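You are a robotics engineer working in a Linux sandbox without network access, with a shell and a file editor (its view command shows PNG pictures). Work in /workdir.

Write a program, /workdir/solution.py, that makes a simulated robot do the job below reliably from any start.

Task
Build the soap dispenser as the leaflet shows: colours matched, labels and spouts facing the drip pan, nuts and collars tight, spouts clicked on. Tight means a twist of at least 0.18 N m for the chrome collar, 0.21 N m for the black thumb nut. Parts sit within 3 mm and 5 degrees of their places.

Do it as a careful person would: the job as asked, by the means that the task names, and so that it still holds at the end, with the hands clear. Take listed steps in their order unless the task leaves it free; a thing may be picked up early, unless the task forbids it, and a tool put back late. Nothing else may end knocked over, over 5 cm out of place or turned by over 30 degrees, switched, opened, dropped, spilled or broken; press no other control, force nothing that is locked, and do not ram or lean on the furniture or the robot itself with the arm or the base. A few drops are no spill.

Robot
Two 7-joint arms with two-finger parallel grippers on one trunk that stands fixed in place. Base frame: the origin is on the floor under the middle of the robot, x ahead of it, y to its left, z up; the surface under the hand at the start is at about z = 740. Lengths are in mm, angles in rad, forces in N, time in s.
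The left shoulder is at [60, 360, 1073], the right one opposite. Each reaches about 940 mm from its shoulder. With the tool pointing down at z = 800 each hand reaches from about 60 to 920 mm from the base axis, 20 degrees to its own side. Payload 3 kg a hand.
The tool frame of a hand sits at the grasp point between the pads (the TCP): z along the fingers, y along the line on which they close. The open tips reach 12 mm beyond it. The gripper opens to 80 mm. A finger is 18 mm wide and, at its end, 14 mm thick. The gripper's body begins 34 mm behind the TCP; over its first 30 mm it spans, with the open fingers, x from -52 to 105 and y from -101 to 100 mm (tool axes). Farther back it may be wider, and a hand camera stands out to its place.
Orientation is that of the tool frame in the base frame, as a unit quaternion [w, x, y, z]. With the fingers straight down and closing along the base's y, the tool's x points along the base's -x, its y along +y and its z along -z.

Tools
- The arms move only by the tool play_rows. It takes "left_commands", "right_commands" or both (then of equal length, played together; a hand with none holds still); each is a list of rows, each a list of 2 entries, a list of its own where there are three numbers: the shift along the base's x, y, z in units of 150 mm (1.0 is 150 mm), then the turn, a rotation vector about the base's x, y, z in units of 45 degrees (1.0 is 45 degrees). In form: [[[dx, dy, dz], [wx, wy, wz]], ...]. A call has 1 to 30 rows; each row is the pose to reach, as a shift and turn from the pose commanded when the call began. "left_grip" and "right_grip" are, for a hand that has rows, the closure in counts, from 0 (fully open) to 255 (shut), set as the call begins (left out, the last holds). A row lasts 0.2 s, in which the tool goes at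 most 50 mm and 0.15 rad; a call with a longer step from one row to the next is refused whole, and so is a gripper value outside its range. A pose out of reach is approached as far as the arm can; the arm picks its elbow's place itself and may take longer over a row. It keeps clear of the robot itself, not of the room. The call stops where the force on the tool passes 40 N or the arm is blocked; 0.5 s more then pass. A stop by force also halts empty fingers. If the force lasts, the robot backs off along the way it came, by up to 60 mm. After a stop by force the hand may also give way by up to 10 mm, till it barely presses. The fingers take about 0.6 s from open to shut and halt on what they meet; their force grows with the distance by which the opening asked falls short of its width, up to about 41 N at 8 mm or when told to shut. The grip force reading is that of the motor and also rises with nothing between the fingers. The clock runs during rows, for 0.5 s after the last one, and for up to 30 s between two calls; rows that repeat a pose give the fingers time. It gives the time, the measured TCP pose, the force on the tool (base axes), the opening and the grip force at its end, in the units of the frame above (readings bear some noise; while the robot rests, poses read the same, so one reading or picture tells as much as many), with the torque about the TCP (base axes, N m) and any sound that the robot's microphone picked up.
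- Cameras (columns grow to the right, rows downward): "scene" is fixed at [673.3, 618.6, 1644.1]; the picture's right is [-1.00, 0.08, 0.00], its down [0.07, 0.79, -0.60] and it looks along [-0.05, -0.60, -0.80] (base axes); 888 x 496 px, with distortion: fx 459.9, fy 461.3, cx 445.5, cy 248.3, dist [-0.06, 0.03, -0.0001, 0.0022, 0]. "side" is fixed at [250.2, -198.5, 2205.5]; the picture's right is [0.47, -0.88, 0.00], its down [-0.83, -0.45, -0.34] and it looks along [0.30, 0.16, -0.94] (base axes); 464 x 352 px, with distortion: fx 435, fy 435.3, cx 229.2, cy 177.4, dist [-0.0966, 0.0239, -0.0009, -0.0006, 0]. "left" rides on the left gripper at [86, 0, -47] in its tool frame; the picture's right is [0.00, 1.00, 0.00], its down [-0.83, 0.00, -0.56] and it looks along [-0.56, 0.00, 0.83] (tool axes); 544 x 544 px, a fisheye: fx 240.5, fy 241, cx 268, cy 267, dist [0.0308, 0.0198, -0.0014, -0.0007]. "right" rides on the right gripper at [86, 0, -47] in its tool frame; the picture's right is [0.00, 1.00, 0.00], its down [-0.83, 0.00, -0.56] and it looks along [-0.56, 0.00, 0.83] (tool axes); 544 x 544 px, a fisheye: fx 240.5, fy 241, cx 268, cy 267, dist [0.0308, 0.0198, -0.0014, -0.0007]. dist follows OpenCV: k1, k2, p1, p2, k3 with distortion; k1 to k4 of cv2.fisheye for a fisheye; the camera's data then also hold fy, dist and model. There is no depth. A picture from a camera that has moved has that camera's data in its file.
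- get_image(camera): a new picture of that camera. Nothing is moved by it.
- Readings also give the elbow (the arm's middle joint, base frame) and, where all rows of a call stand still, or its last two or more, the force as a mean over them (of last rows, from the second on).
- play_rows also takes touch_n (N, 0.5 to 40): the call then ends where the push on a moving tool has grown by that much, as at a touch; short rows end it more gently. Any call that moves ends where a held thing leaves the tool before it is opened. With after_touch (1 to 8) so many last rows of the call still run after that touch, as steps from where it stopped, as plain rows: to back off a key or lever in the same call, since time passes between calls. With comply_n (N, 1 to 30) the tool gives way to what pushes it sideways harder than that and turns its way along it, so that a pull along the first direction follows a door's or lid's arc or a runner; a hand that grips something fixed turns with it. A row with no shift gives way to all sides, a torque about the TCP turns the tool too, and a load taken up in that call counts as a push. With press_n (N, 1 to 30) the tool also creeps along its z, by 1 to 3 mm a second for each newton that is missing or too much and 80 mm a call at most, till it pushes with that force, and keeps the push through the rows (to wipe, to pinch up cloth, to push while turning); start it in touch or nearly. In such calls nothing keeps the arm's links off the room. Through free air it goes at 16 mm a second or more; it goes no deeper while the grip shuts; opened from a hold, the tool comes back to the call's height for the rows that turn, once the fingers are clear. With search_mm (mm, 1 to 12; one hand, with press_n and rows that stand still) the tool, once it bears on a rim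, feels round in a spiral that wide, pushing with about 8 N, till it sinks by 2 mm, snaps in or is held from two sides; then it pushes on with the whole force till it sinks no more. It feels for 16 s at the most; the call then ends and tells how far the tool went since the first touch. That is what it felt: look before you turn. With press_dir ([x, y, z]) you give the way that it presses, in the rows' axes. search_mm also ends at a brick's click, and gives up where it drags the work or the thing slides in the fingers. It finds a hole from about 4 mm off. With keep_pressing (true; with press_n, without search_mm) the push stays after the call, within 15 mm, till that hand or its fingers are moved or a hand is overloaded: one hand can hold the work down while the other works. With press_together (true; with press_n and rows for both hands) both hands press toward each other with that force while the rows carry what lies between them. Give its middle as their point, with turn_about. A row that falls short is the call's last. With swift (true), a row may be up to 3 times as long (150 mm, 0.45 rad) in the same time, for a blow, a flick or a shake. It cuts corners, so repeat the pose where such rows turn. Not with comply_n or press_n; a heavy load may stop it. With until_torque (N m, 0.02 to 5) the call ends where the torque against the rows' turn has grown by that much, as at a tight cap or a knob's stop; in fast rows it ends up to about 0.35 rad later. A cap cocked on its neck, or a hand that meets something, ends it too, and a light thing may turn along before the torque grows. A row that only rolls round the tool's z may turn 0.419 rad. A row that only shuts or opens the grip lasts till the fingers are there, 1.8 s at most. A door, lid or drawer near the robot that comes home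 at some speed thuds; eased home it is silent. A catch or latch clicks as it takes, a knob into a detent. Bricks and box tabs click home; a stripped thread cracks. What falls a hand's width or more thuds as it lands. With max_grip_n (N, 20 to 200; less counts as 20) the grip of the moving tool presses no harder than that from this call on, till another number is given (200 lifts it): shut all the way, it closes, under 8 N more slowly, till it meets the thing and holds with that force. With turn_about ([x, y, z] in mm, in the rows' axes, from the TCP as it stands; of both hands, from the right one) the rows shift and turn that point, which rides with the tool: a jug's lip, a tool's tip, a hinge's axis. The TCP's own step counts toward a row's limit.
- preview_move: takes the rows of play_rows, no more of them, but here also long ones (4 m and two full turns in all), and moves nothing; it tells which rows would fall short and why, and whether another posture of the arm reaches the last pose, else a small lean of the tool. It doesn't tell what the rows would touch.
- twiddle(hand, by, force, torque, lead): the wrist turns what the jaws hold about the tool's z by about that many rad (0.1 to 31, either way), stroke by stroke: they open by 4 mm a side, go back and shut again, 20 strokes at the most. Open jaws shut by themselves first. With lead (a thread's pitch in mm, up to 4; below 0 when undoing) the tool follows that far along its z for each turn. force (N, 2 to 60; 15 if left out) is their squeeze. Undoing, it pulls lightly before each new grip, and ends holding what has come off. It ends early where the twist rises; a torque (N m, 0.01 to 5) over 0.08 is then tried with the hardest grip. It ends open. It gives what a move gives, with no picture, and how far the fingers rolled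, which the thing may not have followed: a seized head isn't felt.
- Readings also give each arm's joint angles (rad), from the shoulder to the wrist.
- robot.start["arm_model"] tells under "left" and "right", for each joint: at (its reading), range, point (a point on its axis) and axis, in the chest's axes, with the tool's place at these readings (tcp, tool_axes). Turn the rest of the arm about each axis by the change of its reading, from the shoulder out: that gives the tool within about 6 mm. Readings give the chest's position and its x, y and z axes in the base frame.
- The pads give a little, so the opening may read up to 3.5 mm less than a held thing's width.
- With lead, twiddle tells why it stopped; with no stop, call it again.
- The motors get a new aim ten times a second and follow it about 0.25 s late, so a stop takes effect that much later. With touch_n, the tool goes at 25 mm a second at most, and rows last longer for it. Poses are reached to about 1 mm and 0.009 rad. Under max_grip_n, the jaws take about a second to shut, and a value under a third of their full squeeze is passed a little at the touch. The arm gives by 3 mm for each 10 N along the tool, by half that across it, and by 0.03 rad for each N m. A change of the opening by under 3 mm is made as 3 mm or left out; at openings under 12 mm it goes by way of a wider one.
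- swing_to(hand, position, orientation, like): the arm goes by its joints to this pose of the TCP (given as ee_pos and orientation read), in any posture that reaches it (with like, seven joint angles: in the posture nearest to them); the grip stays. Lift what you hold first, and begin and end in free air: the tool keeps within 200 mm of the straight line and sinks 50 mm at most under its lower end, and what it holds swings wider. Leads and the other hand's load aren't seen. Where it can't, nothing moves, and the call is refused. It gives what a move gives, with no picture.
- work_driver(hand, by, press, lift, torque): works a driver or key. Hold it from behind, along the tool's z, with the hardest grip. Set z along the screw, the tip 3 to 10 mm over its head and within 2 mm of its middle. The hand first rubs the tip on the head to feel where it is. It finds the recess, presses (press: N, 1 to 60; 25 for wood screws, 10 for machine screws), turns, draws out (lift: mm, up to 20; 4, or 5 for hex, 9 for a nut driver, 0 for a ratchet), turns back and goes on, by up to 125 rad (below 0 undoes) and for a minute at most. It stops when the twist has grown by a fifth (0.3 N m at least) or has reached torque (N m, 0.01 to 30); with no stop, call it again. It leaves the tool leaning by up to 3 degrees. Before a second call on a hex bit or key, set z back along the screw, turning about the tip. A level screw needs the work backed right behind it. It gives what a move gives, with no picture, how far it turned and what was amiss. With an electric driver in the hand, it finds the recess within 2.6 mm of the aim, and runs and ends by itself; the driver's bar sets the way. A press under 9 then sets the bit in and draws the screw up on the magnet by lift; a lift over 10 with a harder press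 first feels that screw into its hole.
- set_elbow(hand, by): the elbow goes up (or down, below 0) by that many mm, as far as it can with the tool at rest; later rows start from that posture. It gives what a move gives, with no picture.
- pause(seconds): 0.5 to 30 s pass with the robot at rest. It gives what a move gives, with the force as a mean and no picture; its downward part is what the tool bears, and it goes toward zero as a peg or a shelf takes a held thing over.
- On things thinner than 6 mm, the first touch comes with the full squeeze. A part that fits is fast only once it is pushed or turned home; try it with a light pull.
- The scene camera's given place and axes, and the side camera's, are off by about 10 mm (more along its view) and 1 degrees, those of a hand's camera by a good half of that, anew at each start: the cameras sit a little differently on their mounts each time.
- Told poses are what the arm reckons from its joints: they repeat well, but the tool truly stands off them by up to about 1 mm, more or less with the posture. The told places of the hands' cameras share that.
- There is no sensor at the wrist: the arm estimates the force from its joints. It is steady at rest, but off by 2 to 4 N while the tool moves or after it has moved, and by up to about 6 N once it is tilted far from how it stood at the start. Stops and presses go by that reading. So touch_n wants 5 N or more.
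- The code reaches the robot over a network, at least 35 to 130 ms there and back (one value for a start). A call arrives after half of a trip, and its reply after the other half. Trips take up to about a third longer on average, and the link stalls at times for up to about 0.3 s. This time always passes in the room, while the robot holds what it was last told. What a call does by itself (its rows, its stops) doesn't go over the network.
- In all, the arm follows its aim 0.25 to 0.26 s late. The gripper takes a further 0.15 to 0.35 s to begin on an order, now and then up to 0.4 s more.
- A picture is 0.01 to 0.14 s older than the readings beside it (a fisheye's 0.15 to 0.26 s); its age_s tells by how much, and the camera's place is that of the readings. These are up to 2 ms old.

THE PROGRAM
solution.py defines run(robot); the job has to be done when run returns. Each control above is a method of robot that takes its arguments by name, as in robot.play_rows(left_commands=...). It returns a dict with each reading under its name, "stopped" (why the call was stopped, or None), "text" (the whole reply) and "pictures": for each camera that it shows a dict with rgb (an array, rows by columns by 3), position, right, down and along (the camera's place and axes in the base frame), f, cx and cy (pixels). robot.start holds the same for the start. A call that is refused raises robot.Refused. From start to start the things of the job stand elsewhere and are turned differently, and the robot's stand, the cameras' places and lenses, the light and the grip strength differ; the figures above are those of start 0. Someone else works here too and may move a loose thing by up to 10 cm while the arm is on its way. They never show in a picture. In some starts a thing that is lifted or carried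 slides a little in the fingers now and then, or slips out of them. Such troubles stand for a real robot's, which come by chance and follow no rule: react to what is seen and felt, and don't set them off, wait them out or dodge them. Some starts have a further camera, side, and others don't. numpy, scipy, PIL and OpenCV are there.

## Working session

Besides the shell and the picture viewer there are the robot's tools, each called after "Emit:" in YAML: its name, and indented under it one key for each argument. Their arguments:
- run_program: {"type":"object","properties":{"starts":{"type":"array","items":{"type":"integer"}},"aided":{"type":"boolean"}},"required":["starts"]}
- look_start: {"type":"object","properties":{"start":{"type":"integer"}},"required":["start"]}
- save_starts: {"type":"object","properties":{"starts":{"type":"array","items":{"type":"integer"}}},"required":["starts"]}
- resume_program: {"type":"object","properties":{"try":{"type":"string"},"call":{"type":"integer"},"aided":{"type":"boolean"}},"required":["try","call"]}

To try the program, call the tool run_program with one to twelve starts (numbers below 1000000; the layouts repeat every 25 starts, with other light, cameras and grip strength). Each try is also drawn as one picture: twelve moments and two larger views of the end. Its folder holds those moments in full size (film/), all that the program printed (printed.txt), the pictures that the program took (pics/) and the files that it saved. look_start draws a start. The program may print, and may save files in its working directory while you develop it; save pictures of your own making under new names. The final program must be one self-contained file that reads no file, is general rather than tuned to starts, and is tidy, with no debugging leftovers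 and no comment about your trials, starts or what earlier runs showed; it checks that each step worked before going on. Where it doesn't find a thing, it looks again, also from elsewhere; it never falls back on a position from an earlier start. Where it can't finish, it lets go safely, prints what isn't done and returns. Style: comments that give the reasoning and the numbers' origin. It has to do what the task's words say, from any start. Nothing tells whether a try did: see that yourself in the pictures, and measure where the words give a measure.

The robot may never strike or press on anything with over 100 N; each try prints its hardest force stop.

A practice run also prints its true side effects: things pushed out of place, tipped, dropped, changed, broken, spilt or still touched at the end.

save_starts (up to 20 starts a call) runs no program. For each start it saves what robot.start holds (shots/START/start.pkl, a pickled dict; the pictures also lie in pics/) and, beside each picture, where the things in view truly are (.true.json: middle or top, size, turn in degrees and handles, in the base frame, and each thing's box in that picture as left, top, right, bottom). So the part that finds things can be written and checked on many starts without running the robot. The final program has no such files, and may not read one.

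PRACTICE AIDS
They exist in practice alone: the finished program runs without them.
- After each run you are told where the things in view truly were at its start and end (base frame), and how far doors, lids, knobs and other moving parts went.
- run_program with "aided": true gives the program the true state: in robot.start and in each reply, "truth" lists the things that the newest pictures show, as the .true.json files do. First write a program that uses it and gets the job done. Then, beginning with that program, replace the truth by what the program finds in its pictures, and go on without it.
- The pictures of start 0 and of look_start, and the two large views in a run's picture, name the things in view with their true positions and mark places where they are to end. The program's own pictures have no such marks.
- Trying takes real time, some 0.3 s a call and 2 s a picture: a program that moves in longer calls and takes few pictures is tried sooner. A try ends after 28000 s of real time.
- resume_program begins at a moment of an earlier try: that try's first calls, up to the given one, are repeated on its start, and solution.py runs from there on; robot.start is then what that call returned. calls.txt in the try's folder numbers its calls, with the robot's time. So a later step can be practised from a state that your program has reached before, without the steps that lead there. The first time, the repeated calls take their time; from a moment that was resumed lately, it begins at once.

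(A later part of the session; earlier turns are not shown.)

```bash
cd /workdir && cat src/10_geometry.py src/20_parts.py src/40_arm.py
```

```text
import contextlib
import copy
import itertools
import types

import cv2
import numpy as np
from scipy import ndimage
from scipy.optimize import linprog
from scipy.spatial.transform import Rotation
from scipy.stats import siegelslopes

# --------------------------------------------------------------------------------------------
# Geometry. Lengths are in mm, angles in degrees unless said otherwise; a pose is a 4 x 4 matrix.
# --------------------------------------------------------------------------------------------

X, Y, Z = np.eye(3)


def unit(v):
    v = np.asarray(v, float)
    return v / (np.linalg.norm(v, axis=-1, keepdims=True) + 1e-12)


def pose(position=(0, 0, 0), axes=np.eye(3)):
    T = np.eye(4)
    T[:3, :3], T[:3, 3] = axes, position
    return T


def shift(*by):
    return pose(by if len(by) == 3 else by[0])


def raised(T, by):
    return shift(0, 0, by) @ T


def turn(axis, degrees):
    return pose(axes=Rotation.from_rotvec(unit(axis) * np.radians(degrees)).as_matrix())


def inverse(T):
    return pose(-T[:3, :3].T @ T[:3, 3], T[:3, :3].T)


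def place(T, points):
    return np.asarray(points, float) @ T[:3, :3].T + T[:3, 3]


def about(point, T):
    """The motion T, with its turn taken about a point instead of the origin."""
    return shift(point) @ T @ shift(-np.asarray(point, float))


def screw(step):
    """The pose for a shift (mm) and a rotation vector (rad), given as six numbers."""
    return pose(step[:3], Rotation.from_rotvec(step[3:6]).as_matrix())


def rotation_vector(T):
    return Rotation.from_matrix(T[:3, :3]).as_rotvec()


def unscrew(T):
    return np.r_[T[:3, 3], rotation_vector(T)]


def angle_between(a, b):
    return np.degrees(np.arccos(np.clip(unit(a) @ unit(b), -1, 1)))


def swing(a, b):
    """The shortest turn that takes direction a to direction b."""
    axis = np.cross(a, b)
    if np.linalg.norm(axis) < 1e-9:
        axis = np.cross(a, X if abs(unit(a)[0]) < 0.9 else Y)
    return turn(axis, angle_between(a, b))


def apart(A, B):
    """How far two poses differ: (mm, degrees)."""
    return np.linalg.norm(A[:3, 3] - B[:3, 3]), np.degrees(np.linalg.norm(rotation_vector(inverse(A) @ B)))


def heading(v):
    return np.degrees(np.arctan2(v[1], v[0]))


def wrap(degrees):
    return (degrees + 180) % 360 - 180


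class Solids:
    """Boxes and cylinders (round about their z). They hide things and stand in the hand's way."""

    def __init__(self, frames=(), halves=(), rounds=(), fillets=()):
        self.frames = np.array(frames, float).reshape(-1, 4, 4)
        self.halves = np.array(halves, float).reshape(-1, 3)
        self.rounds = np.array(rounds, bool)
        self.fillets = np.array(fillets, float)

    def __add__(self, other):
        return Solids(*(np.concatenate([getattr(self, k), getattr(other, k)])
                        for k in ("frames", "halves", "rounds", "fillets")))

    def at(self, T):
        return Solids(T @ self.frames, self.halves, self.rounds, self.fillets)

    def only(self, keep):
        return Solids(self.frames[keep], self.halves[keep], self.rounds[keep], self.fillets[keep])

    def local(self, points):
        return (points[None] - self.frames[:, None, :3, 3]) @ self.frames[:, :3, :3]

    def distance(self, points):
        """For each point, the distance to the nearest solid; below 0 inside one."""
        if not len(self.frames) or not len(points):
            return np.full(len(points), 1e3)
        p = np.abs(self.local(points))
        q = p - self.halves[:, None]
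        r = self.rounds
        q[r, :, 0] = np.hypot(p[r, :, 0], p[r, :, 1]) - self.halves[r, :1]
        q[r, :, 1] = -1e3
        outside = np.sqrt((np.maximum(q, 0) ** 2).sum(-1))
        return (outside + np.minimum(q.max(-1), 0)).min(0)

    def cut(self, points, ends, grow):
        """Where the ways from the points to the ends enter and leave each solid, from 0 to 1."""
        half = np.maximum(self.halves + np.reshape(grow, (-1, 1)), 0.05)[:, None]
        a = self.local(points)
        d = self.local(ends) - a
        d[np.abs(d) < 1e-9] = 1e-9
        t0, t1 = (-half - a) / d, (half - a) / d
        enter, leave = np.minimum(t0, t1).max(-1), np.maximum(t0, t1).min(-1)
        r = self.rounds
        if r.any():
            aa, dd = a[r, :, :2], d[r, :, :2]
            qa, qb = (dd * dd).sum(-1), (aa * dd).sum(-1)
            disc = qb * qb - qa * ((aa * aa).sum(-1) - half[r, :, 0] ** 2)
            root = np.sqrt(np.maximum(disc, 0))
            enter[r] = np.where(disc > 0, np.maximum(enter[r], (-qb - root) / qa), np.inf)
            leave[r] = np.minimum(leave[r], (-qb + root) / qa)
        return enter, leave

    def hide(self, points, eye, grow=0.0):
        """Which of the points cannot be seen from the eye."""
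        if not len(self.frames) or not len(points):
            return np.zeros(len(points), bool)
        # Only solids near the bundle of sight lines need the exact test.
        middle = points.mean(0)
        to_eye = eye - middle
        centres = self.frames[:, :3, 3] - middle
        along = np.clip(centres @ to_eye / (to_eye @ to_eye), 0, 1)
        off = np.linalg.norm(centres - along[:, None] * to_eye, axis=1)
        spread = np.linalg.norm(points - middle, axis=1).max()
        near = self.only(off < spread + np.linalg.norm(self.halves, axis=1) + abs(grow))
        # A solid shrinks by a little more than its fillet takes off a corner (0.3 r), so that it
        # does not hide its own edges.
        enter, leave = near.cut(points, eye[None], grow - 0.2 - 0.32 * near.fillets)
        return ((enter < leave) & (leave > 0) & (enter < 1)).any(0)

    def skin(self, spacing):
        """Points spread over the solids' surfaces."""
        out = []
        for frame, half, is_round in zip(self.frames, self.halves, self.rounds):
            axes = [np.linspace(-h, h, int(np.ceil(2 * h / spacing)) + 1) for h in half]
            if is_round:
                rings = [(half[0], z) for z in axes[2]]
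                rings += [(r, z) for r in np.arange(0, half[0] - 1, spacing) for z in (-half[2], half[2])]
                for r, z in rings:
                    a = np.linspace(0, 2 * np.pi, int(2 * np.pi * r / spacing) + 4, endpoint=False)
                    out.append(place(frame, np.stack([r * np.cos(a), r * np.sin(a), z + 0 * a], 1)))
            else:
                p = np.stack(np.meshgrid(*axes), -1).reshape(-1, 3)
                out.append(place(frame, p[(np.abs(p) > half - 1e-6).any(1)]))
        return np.concatenate(out) if out else np.zeros((0, 3))


class Shape:
    """A part's model: points along the edges that pictures show, and the solids it is made of.

    Each edge point has a tangent, the normals of the two faces that meet there, and a radius by
    which the edge is rounded. The side of a cylinder is its axis with that radius and no faces.
    """

    def __init__(self, spacing=2.5):
        self.spacing = spacing
        self.edges = np.zeros((0, 14))
        self.solids = Solids()

    def add(self, points, tangent, face1, face2, radius=0.0, crease=True):
        n = len(points)
        columns = [np.broadcast_to(c, (n, 3)) for c in (points, tangent, face1, face2)]
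        self.edges = np.vstack([self.edges, np.column_stack(columns + [np.full(n, radius), np.full(n, crease)])])

    def line(self, a, b, face1, face2, radius=0.0, crease=True):
        a, b = np.array(a, float), np.array(b, float)
        n = max(1, int(np.linalg.norm(b - a) / self.spacing + 0.537))
        self.add(a + np.outer((np.arange(n) + 0.5) / n, b - a), unit(b - a), face1, face2, radius, crease)

    def ring(self, radius, z, up, outward=1, fillet=0.0, centre=(0, 0), crease=True):
        """The rim of a cylinder's end (facing up or down), or of a hole in it (outward = -1)."""
        n = max(10, int(2 * np.pi * radius / self.spacing + 0.537))
        a = (np.arange(n) + 0.5) * 2 * np.pi / n
        out = np.stack([np.cos(a), np.sin(a), 0 * a], 1)
        self.add(out * (radius - outward * fillet) + [*centre, z - up * fillet], np.cross(Z, out),
                 outward * out, up * Z, fillet, crease)

    def block(self, low, high, fillet=0.0, frame=np.eye(4), is_round=False):
        low, high = np.array(low, float), np.array(high, float)
        self.solids += Solids([frame @ shift((low + high) / 2)], [(high - low) / 2], [is_round], [fillet])

    def box(self, low, high, fillet=0.0, frame=np.eye(4), crease=True, foot=True, solid=True):
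        if solid:
            self.block(low, high, fillet, frame)
        inner = np.array([np.add(low, fillet), np.subtract(high, fillet)], float)
        for k, i, j in itertools.product(range(3), range(2), range(2)):
            u, v = (k + 1) % 3, (k + 2) % 3
            ends = inner.copy()
            ends[:, u], ends[:, v] = inner[i, u], inner[j, v]
            if foot or ends[1, 2] > inner[0, 2]:
                self.line(*place(frame, ends), (2 * i - 1) * frame[:3, u], (2 * j - 1) * frame[:3, v], fillet, crease)

    def cylinder(self, radius, z0, z1, fillet=0.0, centre=(0, 0), ends=(-1, 1), sides=True):
        cx, cy = centre
        self.block((cx - radius, cy - radius, z0), (cx + radius, cy + radius, z1), fillet, is_round=True)
        for up in ends:
            self.ring(radius, z1 if up > 0 else z0, up, 1, fillet, centre)
        if sides:
            bottom, top = (cx, cy, z0 + fillet), (cx, cy, z1 - fillet)
            self.line(bottom, top, 0 * Z, 0 * Z, radius)
            self.line(top, bottom, 0 * Z, 0 * Z, radius)

    def join(self, other, T):
        e = other.edges
        turned = [e[:, k:k + 3] @ T[:3, :3].T for k in (3, 6, 9)]
        self.edges = np.vstack([self.edges, np.column_stack([place(T, e[:, :3]), *turned, e[:, 12:]])])
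        self.solids += other.solids.at(T)

    def contour(self, T, eye):
        """The edges that face the eye: points, tangents, outward normals, and which are outline."""
        e = self.edges
        points, tangent, face1, face2, radius = e[:, :3], e[:, 3:6], e[:, 6:9], e[:, 9:12], e[:, 12:13]
        sight = place(inverse(T), eye) - points
        across = sight - tangent * (sight * tangent).sum(1, keepdims=True)
        side = unit(np.cross(tangent, sight))
        both = face1 + face2
        side[(side * both).sum(1) < 0] *= -1
        front1, front2 = (face1 * sight).sum(1) > 0, (face2 * sight).sum(1) > 0
        outline = (front1 != front2) | ~both.any(1)
        # A rounded edge shows where the sight line grazes it.
        sine = np.minimum(radius / np.linalg.norm(across, axis=1, keepdims=True), 0.9)
        grazed = side * np.sqrt(1 - sine ** 2) + unit(across) * sine
        points = points + radius * np.where(outline[:, None], grazed, unit(both))
        keep = outline | (front1 & front2 & (e[:, 13] > 0))
        R = T[:3, :3]
        return place(T, points[keep]), tangent[keep] @ R.T, side[keep] @ R.T, outline[keep], np.flatnonzero(keep)


# --------------------------------------------------------------------------------------------
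# The kit. Sizes were measured in close-up pictures. A part's frame has z up and x away from the
# drip pan, as it sits in the dispenser.
# --------------------------------------------------------------------------------------------

TABLE, MAT = 740.0, 8.0                    # the table's height (from the task), the mat's thickness
PITCH, POSTS = 72.0, 130.0                 # from the middle pocket to the next, and to a post
POCKETS = {"green": PITCH, "orange": 0.0, "purple": -PITCH}      # as on the leaflet

# Where the kit's holders keep its parts, in the mat's frame.
HOLDERS = {"bar": [(123, 0, 12)], "tile": [(-120, y, 0) for y in (205, 275, 345)], "pump": [(110, y, 94) for y in (-230, -285, -340)]}

# Rows of points on a flask's label and on a tile's lettering; and the four turns that leave the
# part's outline as it is, but not its label.
LABELS = {"flask": (np.array([[(-24.5, y, z) for y in np.linspace(-10, 10, 7)] for z in np.linspace(38, 71, 9)]),
                    np.array([turn(Z, 90 * k) for k in range(4)])),
          "tile": (np.array([[(-2.0, y, z) for y in np.linspace(-16, 16, 33)] for z in (17, 18, 19)]),
                   np.array([np.eye(4)] + [about((0, 0, 14), turn(axis, 180)) for axis in (Z, X, Y)]))}

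# By how much a threaded part sinks till it is tight, the thread's pitch, the TCP's height over the
# tight part (the pads then cover it from first to last), its width, and the twist asked for (N m).
THREADS = {"nut": types.SimpleNamespace(sink=6.9, pitch=1.25, height=16, width=27, twist=0.21),
           "collar": types.SimpleNamespace(sink=5.5, pitch=2.75, height=18, width=34, twist=0.18)}


def hand_solids(gap):
    """The gripper in its tool frame: fingers (the first four solids), body, camera and wrist."""
    s = Shape()
    for side in (np.eye(4), turn(Z, 180)):
        s.block((-9, gap / 2, -7), (9, gap / 2 + 14.5, 12.25), frame=side)
        s.block((-10.5, gap / 2 + 1, -36), (10.5, gap / 2 + 26, -7), frame=side)
    s.block((-22, -102, -110), (22, 102, -34))
    s.block((-52, -17, -78), (-22, 17, -42))
    s.block((-45, -45, -210), (45, 45, -105), is_round=True)
    s.block((22, -17, -80), (105, 17, -47))
    return s.solids


def pads_shape():
    """The outline of the two black pads at full opening, as the hand's camera sees it."""
    s = Shape(1)
    for side in (1, -1):
        corners = np.array([(8.8, 43, 9.5), (8.8, 49.6, 9.5), (8.8, 49.6, -4.95),
                            (-10.35, 49.6, -4.95), (-10.35, 43, -4.95)]) * (1, side, 1)
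        for a, b in zip(corners, corners[1:]):
            s.line(a + unit(b - a), b - unit(b - a), X - Z, Z - X)
    return s


def mat_shape():
    s = Shape(12)
    s.box((-160, -390, -MAT), (160, 390, 0), foot=False)
    return s


def bench_shape():
    """In the mat's frame: the table, the mat, and what is fixed on and beside it."""
    s = Shape()
    s.block((-194, -594, -60), (420, 594, -MAT))
    s.block((-160, -390, -MAT), (160, 390, 0))
    s.block((90, -368, 90), (130, -202, 94))                     # the pump rack
    for y in (-368, -206):
        s.block((90, y, 0), (130, y + 4, 90))
    for y in (205, 275, 345):                                    # tile holders
        s.block((-125, y - 25, 0), (-115, y + 25, 9))
    for y in (-100, 100):                                        # the bar's rests
        s.block((105, y - 5, 0), (141, y + 5, 12))
    for y in (-215, -280, -345):                                 # pegs
        s.block((22, y - 3, 0), (28, y + 3, 9), is_round=True)
    s.block((72, 426, -MAT), (360, 610, 70))                     # the tub of cloths
    s.block((95, 440, 70), (330, 595, 85))
    s.block((-600, -700, -60), (-165, -605, 600))                # the wall to the robot's right
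    return s


def leaflet_shape():
    """An A3 sheet on a stand that slopes by 60 degrees, with 10 mm to spare at each side."""
    s = Shape(12)
    s.box((0, -220, -5), (305, 220, 1), frame=turn(Y, -60))
    s.block((-5, -220, 0), (5, 220, 8))
< truncated lines 341-351 >
...# the walls of the tile's slot
            s.block((x, y - 25, 0), (x + 2, y + 25, 10))
    for y in (-POSTS, POSTS):
        s.spacing = 4
        s.cylinder(8, 0, 90, centre=(0, y), ends=(1,))
        s.spacing = 2
        s.cylinder(4, 90, 107, 0.5, centre=(0, y), ends=(1,))
    return s


def bar_shape():
    s = Shape(5)
    s.box((-21, -145, 0), (21, 145, 5), 0.3, solid=False)
    s.spacing = 3
    for y in POCKETS.values():
        s.ring(13, 5, 1, -1, centre=(0, y))
    for y in (-POSTS, POSTS):
        s.ring(4.2, 5, 1, -1, centre=(0, y))
    for x in (-21, 13):
        s.block((x, -145, 0), (x + 8, 145, 5))
    for y0, y1 in ((-145, -85.5), (-58.5, -13.5), (13.5, 58.5), (85.5, 145)):
        s.block((-13, y0, 0), (13, y1, 5))
    return s


def pan_shape():
    s = Shape(4)
    s.box((-23.5, -95, 0), (23.5, 95, 14), 1, crease=False, solid=False)
    s.block((-23.5, -95, 0), (23.5, 95, 4), 1)
    for k, (u, v) in enumerate([(23.5, 95), (95, 23.5)] * 2):
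        s.block((u - 3, -v, 0), (u, v, 14), 1, turn(Z, 90 * k))
    return s


def grid_shape():
    s = Shape(6)
    for x in np.linspace(-18, 18, 5):
        s.box((x - 1.5, -87, 0), (x + 1.5, 87, 8), foot=abs(x) > 17)
    s.spacing = 2
    for y in (-91, -2, 87):
        s.box((-19.5, y, 0), (19.5, y + 4, 8), foot=y != -2)
    s.box((-2, -12, 8), (2, 12, 20), foot=False)
    return s


def tile_shape():
    s = Shape(2)
    s.box((-2, -22, 0), (2, 22, 28), 0.5, crease=False)
    return s


def flask_shape():
    """Its corners, its foot and its shoulder are each rounded by another radius."""
    s = Shape(3)
    s.block((-24, -24, 0), (24, 24, 90), 5)
    for R in (turn(Z, 90 * k) for k in range(4)):
        for a, b, face, radius in (((17, 17, 3), (17, 17, 84), Y, 7), ((22, -17, 2), (22, 17, 2), -Z, 2), ((19, -17, 85), (19, 17, 85), Z, 5)):
            s.line(place(R, a), place(R, b), place(R, X), place(R, face), radius, crease=False)
    s.spacing = 2
    s.cylinder(12, 90, 111, 0.7, ends=(1,))
    s.ring(8.5, 111, 1, -1)
    return s


def pump_shape():
    """The origin is under the flange."""
    s = Shape(1.5)
    s.cylinder(4, 11, 31, 0.5, ends=(1,))
    s.cylinder(7, 2, 11, 0.5, ends=(1,))
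    s.cylinder(12, 0, 2, 0.3)
    s.spacing = 3
    s.cylinder(7.5, -26, 0, ends=(-1,))
    s.cylinder(2.5, -90, -26, ends=())
    return s


def collar_shape():
    """Its side is a mirror and shows no edges; its top does."""
    s = Shape(2)
    s.block((-17, -17, 0), (17, 17, 17), 1, is_round=True)
    s.ring(16, 18, 1)
    s.ring(7.6, 18, 1, -1)
    return s


def nut_shape():
    """A knurled disc on a hub."""
    s = Shape(2)
    s.cylinder(8, 0, 4, ends=(-1,))
    s.cylinder(13.5, 4, 14.5, 0.5)
    s.ring(4, 14.5, 1, -1)
    s.ring(4, 0, -1, -1)
    return s


def spout_shape():
    s = Shape(2)
    s.cylinder(11.5, 0, 23.2, 1)
    s.ring(4.5, 0, -1, -1)
    s.box((-57.5, -3.8, -3.3), (-10, 3.8, 3.3), 0.7, shift(0, 0, 19.2) @ turn(Y, -4.2), crease=False)
    return s


class Kind:
    """What is known of a kind of part.

    entry: how far over its place it can first catch on a rim. fold: in how many turns about z it
    is the same part (0: in any turn); looks: the same for its outline alone. lying: the turns that
    bring it to rest in other ways than upright. seen: the evidence that it has to reach, which is
    more than other things of the kit give for its shape.
    """

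    def __init__(self, name, shape, entry=0.0, fold=1, looks=None, tone=None, lying=(), seen=0.3):
        self.name, self.shape, self.entry, self.fold, self.tone, self.seen = name, shape, entry, fold, tone, seen
        self.looks = fold if looks is None else looks
        self.label, self.likes = LABELS.get(name, (None, np.eye(4)[None]))
        self.skin = shape.solids.skin(3 if np.ptp(shape.edges[:, :3]) < 350 else 40)
        self.middle = (self.skin.min(0) + self.skin.max(0)) / 2
        self.radius = np.linalg.norm(self.skin - self.middle, axis=1).max()
        self.rests = [self.resting(R) for R in (np.eye(4), *lying)]
        self.stands = name not in ("tile", "pump")               # these need a holder to stay upright
        self.unheld = [rest for rest in self.rests if self.stands or abs(rest[2, 2]) < 0.5]

    def resting(self, R):
        """The pose that is turned so and has its lowest point at height 0."""
        return shift(0, 0, -place(R, self.skin)[:, 2].min()) @ R

    def nearest_rest(self, T):
        """The way of resting that is nearest to a pose, be it turned about its z to a like outline."""
        spins = np.arange(self.looks) * 360 / self.looks if self.looks else [heading(T[2]) - 90]
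        return max((rest @ turn(Z, -spin) for rest in self.rests for spin in spins), key=lambda rest: rest[2, :3] @ T[2, :3])

    def levelled(self, T):
        """The pose, tipped about the part's middle onto its nearest side."""
        return about(place(T, self.middle), swing((T @ inverse(self.nearest_rest(T)))[:3, 2], Z)) @ T


KINDS = {kind.name: kind for kind in (
    Kind("leaflet", leaflet_shape()),
    Kind("base", base_shape()),
    Kind("pan", pan_shape(), 5, 2, seen=0.55),
    Kind("grid", grid_shape(), 10.5, 2, seen=0.37),
    Kind("tile", tile_shape(), 8, 1, 2, lying=[turn(Y, 90), turn(Y, -90), turn(Y, 180)]),
    Kind("flask", flask_shape(), 21, 1, 4, lying=[turn(X, 90)]),
    Kind("bar", bar_shape(), 21, 2, seen=0.5),
    Kind("nut", nut_shape(), 5, 0, tone="black", lying=[turn(X, 90), turn(X, 180)]),
    Kind("pump", pump_shape(), 26, 0, lying=[turn(X, 84)]),
    Kind("collar", collar_shape(), 9, 0, seen=0.5),
    # On its side a spout rests on its cylinder and the tip of its arm; upside down, on its top.
    Kind("spout", spout_shape(), 11, lying=[turn(Y, -8) @ turn(X, 90), turn(Y, -8) @ turn(X, -90), turn(X, 180)]))}


# --------------------------------------------------------------------------------------------
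# The arms.
# --------------------------------------------------------------------------------------------

DOWN = turn(Y, 180)          # fingers straight down, the camera on the robot's side
ROW_MM, ROW_DEG, ROWS = 48.0, 8.3, 30      # a little under play_rows' 50 mm and 0.15 rad


def tool_at(position, yaw=0.0, pointing=-Z):
    """A tool pose: turned by yaw about the vertical, then leaned to point the given way."""
    return shift(position) @ swing(-Z, pointing) @ turn(Z, yaw) @ DOWN


def leaning(degrees, towards):
    """The direction that leans from straight down by so much, towards the given heading."""
    a, b = np.radians([degrees, towards])
    return np.array([np.sin(a) * np.cos(b), np.sin(a) * np.sin(b), -np.cos(a)])


def between(A, B, step=ROW_MM, angle=ROW_DEG):
    """Poses on the straight way from A (left out) to B."""
    distance, degrees = apart(A, B)
    n = max(1, int(np.ceil(max(distance / step, degrees / angle))))
    way = np.r_[B[:3, 3] - A[:3, 3], rotation_vector(B @ inverse(A))]
    return [about(A[:3, 3], screw(way * k / n)) @ A for k in range(1, n + 1)]


class Arm:
    """One arm: what it can reach, and its moves. All arms share the latest readings."""

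    # From arm_model: shoulder to elbow and elbow to wrist, the wrist's offset from the tool's
    # axis, how far behind the TCP that is, and the forearm's slant against its own joint axis.
    UPPER, FORE, OFFSET, BEHIND, SLANT = 326.6, 392.8, 88.0, 207.0, 12.1

    def __init__(self, robot, readings, name, model):
        self.robot, self.readings, self.name = robot, readings, name
        self.side = 1 if name == "left" else -1
        self.shoulder = np.add(readings["chest position"], model["point"][1])
        self.last_joint = np.array(model["range"][6])
        self.camera = Camera()
        self.view = None                   # its camera's latest picture
        self.part = self.hold = None       # what it holds, and that part's pose in the tool's frame
        self.width = 0.0                   # of that part, between the pads
        self.heard = ""                    # the sounds that came with its moves

    def read(self, key):
        return self.readings[f"{self.name}_{key}"]

    @property
    def told(self):
        w, *v = self.read("orientation")
        return pose(self.read("ee_pos"), Rotation.from_quat([*v, w]).as_matrix())

    @property
    def pose(self):
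        return self.camera.drift @ self.told

    @property
    def gap(self):
        return self.read("finger_gap")

    @property
    def holding(self):
        """The opening may read 3.5 mm under a held thing's width; empty jaws shut to 0."""
        return max(self.width - 4.5, 0.8) < self.gap < self.width + 2.5 and self.read("finger_force") > 8

    def twist(self, T):
        """The tool's yaw against the arm's own plane, which the last joint has to make up."""
        x, z = T[..., :3, 0], T[..., :3, 2]
        level = x - (x[..., 2:] / (z[..., 2:] - 1.000001)) * (z - Z)
        out = T[..., :3, 3] - self.BEHIND * z - self.shoulder
        degrees = np.degrees(np.arctan2(-level[..., 1], -level[..., 0]) - np.arctan2(out[..., 1], out[..., 0]))
        middle = self.side * np.degrees(self.last_joint.mean())
        return middle + wrap(degrees - middle)

    def posture(self, T):
        """For tool poses: mm of reach to spare, degrees to spare at the wrist, the wrist's place."""
        z = T[..., :3, 2]
        out = T[..., :3, 3] - self.BEHIND * z - self.shoulder
        across = out - z * (out * z).sum(-1, keepdims=True)
        wrist = out - self.OFFSET * unit(across)
        span = np.linalg.norm(wrist, axis=-1)
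        spare = self.UPPER + self.FORE - span
        cosine = (span ** 2 + self.FORE ** 2 - self.UPPER ** 2) / (2 * span * self.FORE)
        forearm = np.degrees(np.arcsin(wrist[..., 2] / span) - np.arccos(np.clip(cosine, -1, 1))) - self.SLANT
        pitch = np.degrees(np.arctan2(z[..., 2], (z * unit(out * [1, 1, 0])).sum(-1)))
        pitch = np.where(pitch > 0, pitch - 360, pitch)
        lean = np.degrees(np.arccos(np.clip(-z[..., 2], -1, 1)))
        # A lean is partly made by the forearm's roll, which uses up some of the last joint's range.
        half = np.degrees(np.ptp(self.last_joint)) / 2
        roll = half - np.abs(self.twist(T) - self.side * np.degrees(self.last_joint.mean())) - 0.3 * lean
        # The sixth joint lets the tool point up to 33 degrees beyond the forearm.
        return spare, np.minimum(roll, 33 - (pitch - forearm)), wrist + self.shoulder

    def reaches(self, T, spare=2.5):
        """Within 15 degrees of a joint's end the arm starts to give up position for turn."""
        length, degrees, _ = self.posture(T)
        return (length >= spare) & (degrees >= 15)

    def drawn_in(self, T, spare=2.5):
        """The pose, moved towards the shoulder as far as it takes to bring it within reach."""
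        for _ in range(3):
            T = shift(unit((self.shoulder - T[:3, 3]) * [1, 1, 0]) * max(spare - self.posture(T)[0], 0)) @ T
        return T

    def sweep(self, A, B):
        """Poses from A (left out) to B through free air: the long way round where the wrist needs
        it, and drawn in towards the shoulder where the straight way is out of reach."""
        twists = self.twist(A), self.twist(B)
        n = max(1, np.linalg.norm(B[:3, 3] - A[:3, 3]) / ROW_MM, abs(twists[1] - twists[0]) / 20,
                angle_between(A[:3, 2], B[:3, 2]) / 10)
        share = np.linspace(0, 1, 4 * int(np.ceil(n)) + 1)
        wanted = min(12, self.posture(A)[0], self.posture(B)[0])
        fine = [A]
        for s in share[1:-1]:
            T = tool_at(A[:3, 3] * (1 - s) + B[:3, 3] * s, 0, A[:3, 2] * (1 - s) + B[:3, 2] * s)
            fine.append(self.drawn_in(T @ turn(Z, self.twist(T) - twists[0] * (1 - s) - twists[1] * s), wanted))
        return self.pace(fine + [B])

    @staticmethod
    def pace(fine):
        """Rows as long as are allowed, evenly along a finely given way."""
        steps = [apart(A, B) for A, B in zip(fine, fine[1:])]
        time = np.cumsum([0] + [max(d / ROW_MM, a / ROW_DEG, 1e-9) for d, a in steps])
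        rows = []
        for t in np.linspace(0, time[-1], int(np.ceil(time[-1])) + 1)[1:]:
            k = min(np.searchsorted(time, t), len(time) - 1)
            A, B = fine[k - 1], fine[k]
            way = np.r_[B[:3, 3] - A[:3, 3], rotation_vector(B @ inverse(A))]
            rows.append(about(A[:3, 3], screw(way * (t - time[k - 1]) / (time[k] - time[k - 1]))) @ A)
        return rows

    def play(self, poses, gap=None, **options):
        """Go through the poses. Returns why the arm stopped, or None. The rows are reckoned from the
        measured pose, which takes out what the arm fell short by; under load its aim stays ahead.
        No pose is asked for that is out of reach: it could pull the elbow through straight."""
        origin, poses = self.pose, [self.drawn_in(T, 0.5) for T in poses]
        for first in range(0, len(poses), ROWS):
            batch = poses[first:first + ROWS]
            rows = [[((T[:3, 3] - origin[:3, 3]) / 150).tolist(),
                     (rotation_vector(T @ inverse(origin)) / (np.pi / 4)).tolist()] for T in batch]
            if gap is not None:
                options[self.name + "_grip"] = int(round(255 * (1 - gap / 80)))
            reply = self.robot.play_rows(**{self.name + "_commands": rows}, **options)
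            self.readings.update(reply)
            self.heard += reply.get("heard") or ""
            if reply["stopped"]:
                return reply["stopped"]
            origin = batch[-1]
        return None

    def line(self, T, step=ROW_MM, rest=0, **options):
        return self.play(between(self.pose, T, step) + [T] * rest, **options)

    def roll(self, degrees, step, pitch, **options):
        """Turn clockwise about the vertical, sinking with a thread. No error in the pose is taken
        out: against a part that is held, that would drag the base along."""
        start, angles = self.pose, np.linspace(0, degrees, int(np.ceil(abs(degrees) / step)) + 1)[1:]
        return self.play([shift(0, 0, -pitch * a / 360) @ about(start[:3, 3], turn(Z, -a)) @ start for a in angles], **options)

    def grip(self, gap, **options):
        return self.play([self.pose], gap=gap, **options)

    def feel(self):
        """Press down and feel round in a spiral. Returns whether what is held sank into its place."""
        return "sank" in (self.play([self.pose] * 3, press_n=8, search_mm=3, press_dir=[0, 0, -1]) or "")

    @property
    def skew(self):
        """How far the upper arm is rolled (rad). posture() takes the elbow to be straight up, at 0."""
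        return abs(self.read("joint angles")[2])

    def straighten(self):
        """Bring the elbow back up; the arm's own choice lets it wander off in the course of many moves."""
        pose = dict(position=self.read("ee_pos"), orientation=self.read("orientation"))
        self.readings.update(self.robot.swing_to(hand=self.name, like=[-0.6, 0.1, 0, 2.1, 0, 1, -0.6], **pose))
```

```bash
cd /workdir && cat src/34_world.py
```

```text
# --------------------------------------------------------------------------------------------
# The robot's picture of the bench: which part is where.
# --------------------------------------------------------------------------------------------

# Doubts for fit(), in mm and degrees along and about x, y and z.
FLAT = (6, 6, 0.1, 0.05, 0.05, 8)          # it lies flat and may only have slid
FREE = (6, 6, 4, 6, 6, 8)
SNUG = (1.2, 1.2, 0.3, 0.3, 0.3, 1.5)      # it sits in its place, which leaves it a little play
CLOSE_UP = (9, 7, 5, 4, 3, 2, 1.5)         # reaches for fit(), in pixels, when the camera is near


class Part:
    def __init__(self, kind, colour=None, y=0.0):
        self.kind, self.shape, self.y = KINDS[kind], KINDS[kind].shape, y
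        self.tone = colour or self.kind.tone
        self.name = f"{colour} {kind}" if colour else kind
        self.T = None                      # its pose; None while that isn't known
        self.last = None                   # where it was last known to be
        self.host = self.on_host = None    # the part that it goes on, and its place in that one's frame
        self.fitted = False                # whether the hand felt it go into its place
        self.placed = self.tight = False   # whether it was seen there, and is screwed or clicked fast
        self.thread = THREADS[kind].sink if kind in THREADS else 0.0
        self.turned = 0.0                  # how far it has been screwed on
        self.retried = False               # whether its place has been measured anew
        self.misses = []                   # tool poses with which something went wrong
        self.ghosts = []                   # places where the fingers did not find it
        self.lose()

    def lose(self):
        self.last, self.T, self.placed = self.last if self.T is None else self.T, None, False
        self.views = []                    # the pictures that its pose is from
        self.inspected = False             # whether those were taken from close by, from several sides
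        # Until its label is found: for each place where that may be, what was seen there.
        self.faces = None if self.kind.label is None else np.zeros((4, 2))

    def find(self, T, views):
        """Of the poses with the same outline, the one is taken that is turned least from the last."""
        self.T, self.views = min(T @ self.kind.likes, key=lambda like: 0 if self.last is None else apart(like, self.last)[1]), views

    def off(self, T):
        """By how much a pose differs from the part's own, where that is most."""
        return np.linalg.norm(place(T, self.kind.skin) - place(self.T, self.kind.skin), axis=1).max()

    @property
    def done(self):
        """A spout is left with half of the 5 degrees that the task allows; the rest is for the eye's error."""
        return self.placed and (self.tight and abs(self.yaw) < 2.5 if self.kind.name == "spout" else self.tight or not self.thread)

    @property
    def yaw(self):
        """How far it is turned from its place."""
        return wrap(self.kind.fold * heading((inverse(self.seat) @ self.T)[:3, 0])) / max(self.kind.fold, 1)

    @property
    def seat(self):
        """Its place; until it is tight, on top of its thread."""
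        host = self.host.T if self.host.placed else self.host.seat
        if self.host.kind.name == "flask":                       # it may stand a little askew in its pocket
            host = pose(host[:3, 3], self.host.seat[:3, :3])
        return host @ self.on_host @ shift(0, 0, 0 if self.tight else self.thread)

    @property
    def sits(self):
        """Whether it is in its place as nearly as pictures tell; a thread may still be undone."""
        x, y, z = place(inverse(self.seat), self.T[:3, 3])
        return self.upright and np.hypot(x, y) < 2.5 and -2.5 - self.thread * (not self.tight) < z < 2.5 and abs(self.yaw) < 4 and self.faces is None

    @property
    def upright(self):
        return self.T[2, 2] > np.cos(np.radians(4))

    @property
    def middle(self):
        return place(self.T, self.kind.middle)

    @property
    def solids(self):
        return self.shape.solids.at(self.T)


class World:
    def __init__(self):
        self.mat = types.SimpleNamespace(shape=mat_shape(), T=None)
        self.bench = bench_shape().solids
        self.leaflet, self.base, self.pan, self.grid, self.bar = map(Part, ("leaflet", "base", "pan", "grid", "bar"))
        self.tiles, self.flasks, self.spouts = ([Part(kind, colour, y) for colour, y in POCKETS.items()]
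                                                for kind in ("tile", "flask", "spout"))
        self.pumps, self.collars = ([Part(kind) for _ in POCKETS] for kind in ("pump", "collar"))
        self.nuts = [Part("nut"), Part("nut")]
        # In the order in which they are looked for: what is easy to tell comes first.
        self.parts = [self.base, self.bar, self.leaflet, *self.tiles, *self.pumps, *self.flasks, self.pan,
                      self.grid, *self.spouts, *self.nuts, *self.collars]
        self.reliefs = {}

    def known(self, *without):
        return [part for part in self.parts if part.T is not None and part not in without]

    def solids(self, *without):
        return sum((part.solids for part in self.known(*without)), self.bench.at(self.mat.T))

    @contextlib.contextmanager
    def supposing(self, poses):
        """For a while, take parts to be at other poses, or (None) not to be there at all."""
        before = {part: part.T for part in poses}
        for part in poses:
            part.T = poses[part]
        yield
        for part in poses:
            part.T = before[part]

    def loose(self, *without):
        return [part for part in self.known(self.leaflet, *without) if not part.placed]

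    def holders(self, part):
        """The part's poses in the free holders for its kind."""
        poses = [self.mat.T @ shift(at) for at in HOLDERS.get(part.kind.name, ())]
        return [T for T in poses if all(np.linalg.norm(other.middle - place(T, part.kind.middle)) > 25 for other in self.known(part))]

    def locked(self, part):
        """Whether a part is held fast by a thread or a click, its own or that of a part over it."""
        over = {"flask": self.nuts, "bar": self.nuts, "pump": [collar for collar in self.collars if collar.host is part.host]}
        return any(other.tight for other in over.get(part.kind.name, [part]))

    def relief(self, *without):
        """The relief of all that is known; that of the bench and the last one made are kept."""
        key = b"".join(part.T.tobytes() for part in self.known(*without))
        if self.reliefs.get("key") != key:
            if self.reliefs.get("mat") is not self.mat.T:
                self.reliefs.update(mat=self.mat.T, bench=Relief(self.bench.at(self.mat.T)).z)
            loose = sum((part.solids for part in self.known(*without)), Solids())
            self.reliefs.update(key=key, all=Relief(loose, self.reliefs["bench"]))
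        return self.reliefs["all"]

    def ground(self, *without):
        """The height on which a thing may rest at given points: the relief without its thin walls."""
        level = cv2.morphologyEx(self.relief(*without).z, cv2.MORPH_OPEN, np.ones((11, 11)))
        return Relief(Solids(), np.maximum(level, TABLE)).at

    def best_views(self, part, T, views, count=6):
        """The views that show a part at this pose largest."""
        others, points = self.solids(part), place(T, part.shape.edges[::len(part.shape.edges) // 12 + 1, :3])
        worth = [(view.sees(points) & ~others.hide(points, view.eye, -1)).mean()
                 / np.linalg.norm(points.mean(0) - view.eye) ** 2 for view in views]
        return [views[k] for k in np.argsort(worth)[::-1][:count] if worth[k] > 0.1 * max(worth)]

    def witness(self, part, T, views):
        """From 0 for no sign of a part at this pose to 1 for every edge in its place; and how much
        of its edges is in view, in points as seen from 200 mm."""
        others = self.solids(part)
        agreement, weight = np.sum([(0, 0)] + [view.evidence(part.shape, T, others, part.tone) for view in views], axis=0)
        return agreement / (weight + 3), weight

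    def evidence(self, part, T, views):
        return self.witness(part, T, views)[0]

    def refine(self, part, T, views, doubt, reaches=(5, 4, 3, 2, 1.5), frame=None):
        """Fit a part from a guess some mm off. The doubts are about its middle, or in the given
        frame. Gives (evidence, pose)."""
        others = self.solids(part)
        if part.tone in HUES and doubt[0] > 3:                   # the edge of a colour is found from farther off
            T = fit(part.shape, T, views, others, doubt, shift(place(T, part.kind.middle)), (14, 10, 7), part.tone)
        T = fit(part.shape, T, views, others, doubt, shift(place(T, part.kind.middle)) if frame is None else frame, reaches)
        return self.evidence(part, T, views), T

    def refine_swivelled(self, part, T, *arguments, most=9):
        """The same for a part that was in hand. A spout may have swivelled on its round body by more
        than one fit can follow its thin arm."""
        turns = range(-most, most + 1, 3) if part in self.spouts else (0,)
        return max((self.refine(part, T @ turn(Z, degrees), *arguments) for degrees in turns), key=lambda result: result[0])

    def move(self, part, T):
        """Note that a part has moved, with all that sits on it."""
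        for other in self.known():
            if other.placed and other.host is part:
                self.move(other, T @ inverse(part.T) @ other.T)
        part.T = T

    def refine_base(self, views):
        """Fit the base together with all that sits on it, which hides much of it. Gives (evidence, pose)."""
        whole, placed = Shape(), [part for part in self.known() if part.placed]
        for part in placed:
            whole.join(part.shape, inverse(self.base.T) @ part.T)
        others = self.solids(*placed)
        T = fit(whole, self.base.T, views, others, FLAT, reaches=CLOSE_UP)
        agreement, weight = np.sum([view.evidence(whole, T, others) for view in views], axis=0)
        return agreement / (weight + 3), T

    def label_shares(self, part, views):
        """For each place where a part's label may be: how much of it was seen bare, and at all."""
        shares, others = np.zeros((4, 2)), self.solids(part)
        for (k, face), view in itertools.product(enumerate(part.T @ part.kind.likes), views):
            points = place(face, part.kind.label)
            sight = view.eye - points.mean((0, 1))
            square_on, uv, points = -face[:3, 0] @ unit(sight), view.project(points), points.reshape(-1, 3)
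            weight = (view.sees(points) & ~others.hide(points, view.eye, 3)) * square_on * 200 ** 2 / (sight @ sight)
            if part.kind.name == "flask" and square_on > 0.25:
                shares[k] += np.mean(weight * sample(view.tones[part.tone], uv).ravel() / 255), weight.mean()
            elif part.kind.name == "tile" and weight.min() > 0.9:                # only close-ups show its letters
                # White letters make the colour's paleness go up and down along the row: by 0.045 or
                # more, against 0.02 on a bare face.
                rgb = sample(view.image, uv).mean(0)
                paleness = rgb.min(1) / (rgb.max(1) + 1)
                rough = np.std(paleness - ndimage.gaussian_filter1d(paleness, 3))
                shares[k] += weight.mean() * np.array([np.exp(-(rough / 0.027) ** 2), 1])
        return shares

    def find_label(self, part, views):
        """Turn a part's pose to put the label where it is likeliest. That is sure once the label is
        seen, or three of its four places are seen bare."""
        likes = part.kind.likes
        bare, weight = (faces := part.faces + self.label_shares(part, views)).T
        # A label shows under a sixth of the flask's colour; a bare face, even with glare, over a quarter.
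        share = np.where(weight > 0.08, bare / (weight + 1e-9), 0.23)
        turned = np.array([apart(part.T @ like, part.T if part.last is None else part.last)[1] for like in likes])
        best = likes[np.argmin(share + 1e-5 * turned)]
        part.T, part.faces = part.T @ best, faces[[np.abs(likes - best @ like).sum((1, 2)).argmin() for like in likes]]
        if share.min() < 0.2 or (share > 0.26).sum() == 3:
            part.faces = None

    def examine(self, part, T, views, ground):
        """Fit a part as lying flat and, on uneven ground, also as leaning. Gives (evidence, pose)."""
        skin, middle = place(T, part.kind.skin), place(T, part.kind.middle)
        heights = ground(middle + (skin - middle) * 1.2)
        heights = heights[heights < skin[:, 2].min() + 25]
        if not len(heights):
            return 0.0, T
        results = [self.refine_resting(part, shift(0, 0, z - skin[:, 2].min()) @ T, views, ground, FLAT)
                   for z in {np.percentile(heights, share, method="nearest") for share in (30, 70)}]
        if np.ptp(heights) > 3:
            results.append(self.refine_resting(part, settle(part.kind, T, ground), views, ground))
        if part.last is not None and (self.relief(part).at(skin) - ground(skin)).max() > 3:      # it fell on thin walls
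            results.append(self.refine_resting(part, settle(part.kind, T, self.relief(part).at), views, ground))
        return max(results, key=lambda result: result[0])

    def refine_resting(self, part, T, views, ground, doubt=FREE):
        """Fit a part that has to end on the ground, neither over nor in it, and leaning by under 50
        degrees. A fit that is free in all six ways has to do a little better than a flat one."""
        evidence, T = self.refine(part, T, views, doubt)
        skin, rest = place(T, part.kind.skin), part.kind.nearest_rest(T)
        under, lean = self.relief(part).at(skin, 1), angle_between(rest[2, :3], T[2, :3])
        if doubt is FREE and lean < 12 and np.ptp(under) < 1:    # there is nothing for it to lean on
            T = part.kind.levelled(T)
            return self.refine_resting(part, raised(T, under[0] - place(T, part.kind.skin)[:, 2].min()), views, ground, FLAT)
        floating, sunk = np.percentile(skin[:, 2] - under, 1), np.percentile(ground(skin, -3) - skin[:, 2], 98)
        return evidence - 0.02 * (doubt is FREE) - 0.03 * max(floating - 2, 0) - 0.08 * max(sunk - 2, 0) - (lean > 50), T

    def polish(self, part, evidence, T, views, ground):
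        """A fit can catch on the wrong edges: try again from around it while that helps."""
        for _ in range(3):
            rest = part.kind.nearest_rest(T)
            R, middle = T @ inverse(rest), place(T, part.kind.middle)
            along, across = np.ptp(place(rest, part.kind.skin), axis=0)[:2] / 12 + 4
            hops = [shift(k * along, 0, 0) for k in (1, -1)] + [shift(0, k * across, 0) for k in (1, -1)]
            if part.kind.looks or rest[2, 2] < 0.9:
                hops += [turn(Z, k * min(25, 800 / part.kind.radius)) for k in (1, -1)]
            level = shift(middle) @ swing(R[:3, 2], Z) @ pose(axes=R[:3, :3])
            results = [self.examine(part, level @ hop @ pose(axes=rest[:3, :3]) @ shift(-part.kind.middle), views, ground)
                       for hop in hops]
            if R[2, 2] < 0.99:
                results += [self.refine_resting(part, about(middle, turn(axis, k)) @ T, views, ground)
                            for axis in (X, Y) for k in (0, 10, -10)]
            best = max(results, key=lambda result: result[0])
            if best[0] < evidence + 0.015:
                break
            evidence, T = best
        return evidence, T

    def caught(self, part, views):
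        """Fits for a part that was last over a holder or its own place: in it, or caught on top of it."""
        entry = part.kind.entry
        for T in self.holders(part) + ([part.seat] if part.host and part.host.placed else []):
            if np.linalg.norm((T - part.last)[:2, 3]) < 100 and (near := self.best_views(part, T, views)):
                for height, doubt in ((0, FLAT), (0, FREE), (entry / 2, FREE), (entry, FREE)):
                    evidence, fitted = self.refine(part, raised(T, height), near, doubt)
                    # An empty place has some edges like the part's own, so it takes more to count.
                    yield evidence - 0.05 - 0.03 * (doubt is FREE), fitted, near

    def search(self, parts, views, low, high, strict=1.0):
        """Look for lost parts between two corners (x, y); those that are found get their pose."""
        ground = self.ground()
        flat = Layers(views, low, high, ground)
        # A part that leans on a step has its foot on the lower ground beside it.
        lowest = lambda cells: ndimage.minimum_filter(ground(cells), 29)
        stepped = Layers(views, low, high, lowest)
        by_a_step = np.ptp([f(flat.cells[..., 2], 15) for f in (ndimage.minimum_filter, ndimage.maximum_filter)], axis=0) > 3
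        for part in parts:
            kind, results = part.kind, []

            def merit(result):
                evidence, T, _ = result
                return evidence - 0.06 * sum(np.linalg.norm(place(T, kind.middle) - ghost) < 8 for ghost in part.ghosts)

            def consider(layers, rest, count, fitter, allowed=True):
                span = 360 if rest[2, 2] ** 2 < 0.99 else 360 / kind.looks if kind.looks else 1
                # The turn between two tries moves the part's end by under two cells.
                yaws = np.arange(0, span, min(200 / kind.radius, 12))
                seeds = [seed for seed in layers.find(part.shape, rest, yaws, part.tone, 14, allowed)
                         if not self.collides(part, seed[1], 0.12)]
                for score, T in seeds[:count]:
                    near = self.best_views(part, T, views)
                    if near and score > 0.4 * seeds[0][0]:
                        evidence, T = fitter(part, T, near, ground)
                        if not self.collides(part, T):
                            # It is likeliest upright, and not on top of something else.
                            perched = place(T, kind.skin)[:, 2].min() > TABLE + MAT + 3
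                            results.append((evidence - 0.03 * (1 - T[2, 2]) - 0.12 * perched * (part.last is None), T, near))
                results.sort(key=merit, reverse=True)

            if part.last is not None and (near := self.best_views(part, part.last, views)):
                evidence, T = self.refine_resting(part, part.last, near, ground)
                results += [] if self.collides(part, T) else [(evidence, T, near)]
            for rest in kind.unheld:
                consider(flat, rest, 4 if rest[2, 2] > 0.9 else 2, self.examine)
            if not results or merit(results[0]) < kind.seen + 0.15:
                if kind.radius < 45:
                    for degrees, axis in itertools.product((22, 44, 66), (X, -X, Y, -Y) if kind.looks else (X,)):
                        consider(stepped, kind.resting(turn(axis, degrees)), 2, self.refine_resting, by_a_step)
                else:                      # a long part may bridge two things as high as the base
                    consider(flat, raised(kind.unheld[0], 12), 2, self.examine)
            if results and results[0][0] > 0.5 * kind.seen:
                results[0] = *self.polish(part, *results[0], ground), results[0][2]
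            if part.last is not None:
                results += self.caught(part, views)
            if results and merit(best := max(results, key=merit)) > strict * kind.seen:
                part.find(*best[1:])

    def collides(self, part, T, share=0.04):
        """Whether more than a share of a part at this pose would be inside others, or it is off the table."""
        bench = self.bench.at(self.mat.T)
        others = sum((other.solids for other in self.known(part)), bench.only(slice(2, None)))
        skin = place(T, part.kind.skin[::len(part.kind.skin) // 150 + 1])
        on_table = bench.only([0]).distance(np.r_[skin.mean(0)[:2], TABLE - 1][None])[0] < 0
        distance = others.distance(skin)
        middles = np.reshape([other.middle for other in self.known(part)], (-1, 3))
        swallows = (part.shape.solids.at(T).distance(middles) < -4).any()
        return not on_table or swallows or (distance < -1).mean() > share or (distance < 1).mean() > 0.4 + share

    def find_mat(self, views):
        """Roughly, as the place where a teal rectangle of its size fits best. Gives how well, up to 1."""
        cells = np.stack(np.meshgrid(np.arange(350, 1250, 5.0), np.arange(-950, 950, 5.0), [TABLE + MAT], indexing="ij"), -1)[:, :, 0]
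        teal, total = np.zeros((2, *cells.shape[:2]), np.float32)
        for view in views:
            weight = view.sees(cells.reshape(-1, 3), 4).reshape(total.shape) * (400 / np.linalg.norm(cells - view.eye, axis=-1)) ** 4
            teal, total = teal + weight * sample(view.tones["teal"], view.project(cells)) / 255, total + weight
        teal, best = (teal / (total + 0.003)).astype(np.float32), 0
        patch = np.stack(np.meshgrid(*[np.arange(-460, 461, 5.0)] * 2, [-1], indexing="ij"), -1).reshape(-1, 3)
        for yaw in range(-15, 16, 3):
            distance = self.mat.shape.solids.at(turn(Z, yaw)).distance(patch).reshape(185, 185)
            # Teal counts most just inside the rim, and against it just outside.
            pattern = np.where(distance < 0, 1 + 2 * (distance > -25), -3 * (distance < 25))
            score = cv2.filter2D(teal, -1, (pattern / pattern[distance < 0].sum()).astype(np.float32), borderType=cv2.BORDER_CONSTANT)
            if score.max() > best:
                best, self.mat.T = score.max(), shift(cells.reshape(-1, 3)[score.argmax()]) @ turn(Z, yaw)
        return best

    def find_leaflet(self, views):
        """Its print, slid down the slope to the table, falls on the line of its foot."""
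        behind = place(self.mat.T, (260, 0, 80))
        views = [view for view in views if np.linalg.norm(view.project(behind) - view.centre) < 190]
        x, y, z = place(inverse(self.mat.T), triangulate(views)).T
        foot = x - (z + MAT) / np.tan(np.radians(60))
        keep = (foot > 150) & (foot < 300) & (z > 10) & (np.abs(y) < 400)
        if keep.sum() > 20:
            slope, at_middle = siegelslopes(foot[keep], y[keep])
            middle = np.percentile(y[keep & (np.abs(foot - slope * y - at_middle) < 4)], [1, 99]).mean()
            self.leaflet.T = self.mat.T @ shift(at_middle + slope * middle, middle, -MAT) @ turn(Z, -np.degrees(np.arctan(slope)))


def settle(kind, T, ground):
    """Let a part down onto uneven ground: tip it, with its top kept in place, while its middle sinks."""
    skin = kind.skin[::len(kind.skin) // 400 + 1]
    top = place(T, kind.middle)
    top[2] = place(T, skin)[:, 2].max()
    for limit in (0.15, 0.15, 0.08, 0.03):
        points = place(T, skin)
        arm, room = points - points.mean(0), points[:, 2] - ground(points)
        keep = room > -12                  # what is higher than that stands beside it, not under it
        if not keep.any():
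            break
        sink, *tip = linprog([1, 0, 0], -np.c_[room * 0 + 1, arm[:, 1], -arm[:, 0]][keep], room[keep],
                             bounds=[(None, None), (-limit, limit), (-limit, limit)]).x
        T = about(np.r_[top[:2], points[:, 2].mean()] if limit < 0.1 else top, screw(np.r_[0, 0, 0, tip, 0])) @ T
        T = shift(0, 0, points[:, 2].mean() + sink - place(T, skin)[:, 2].mean()) @ T
    return T
```

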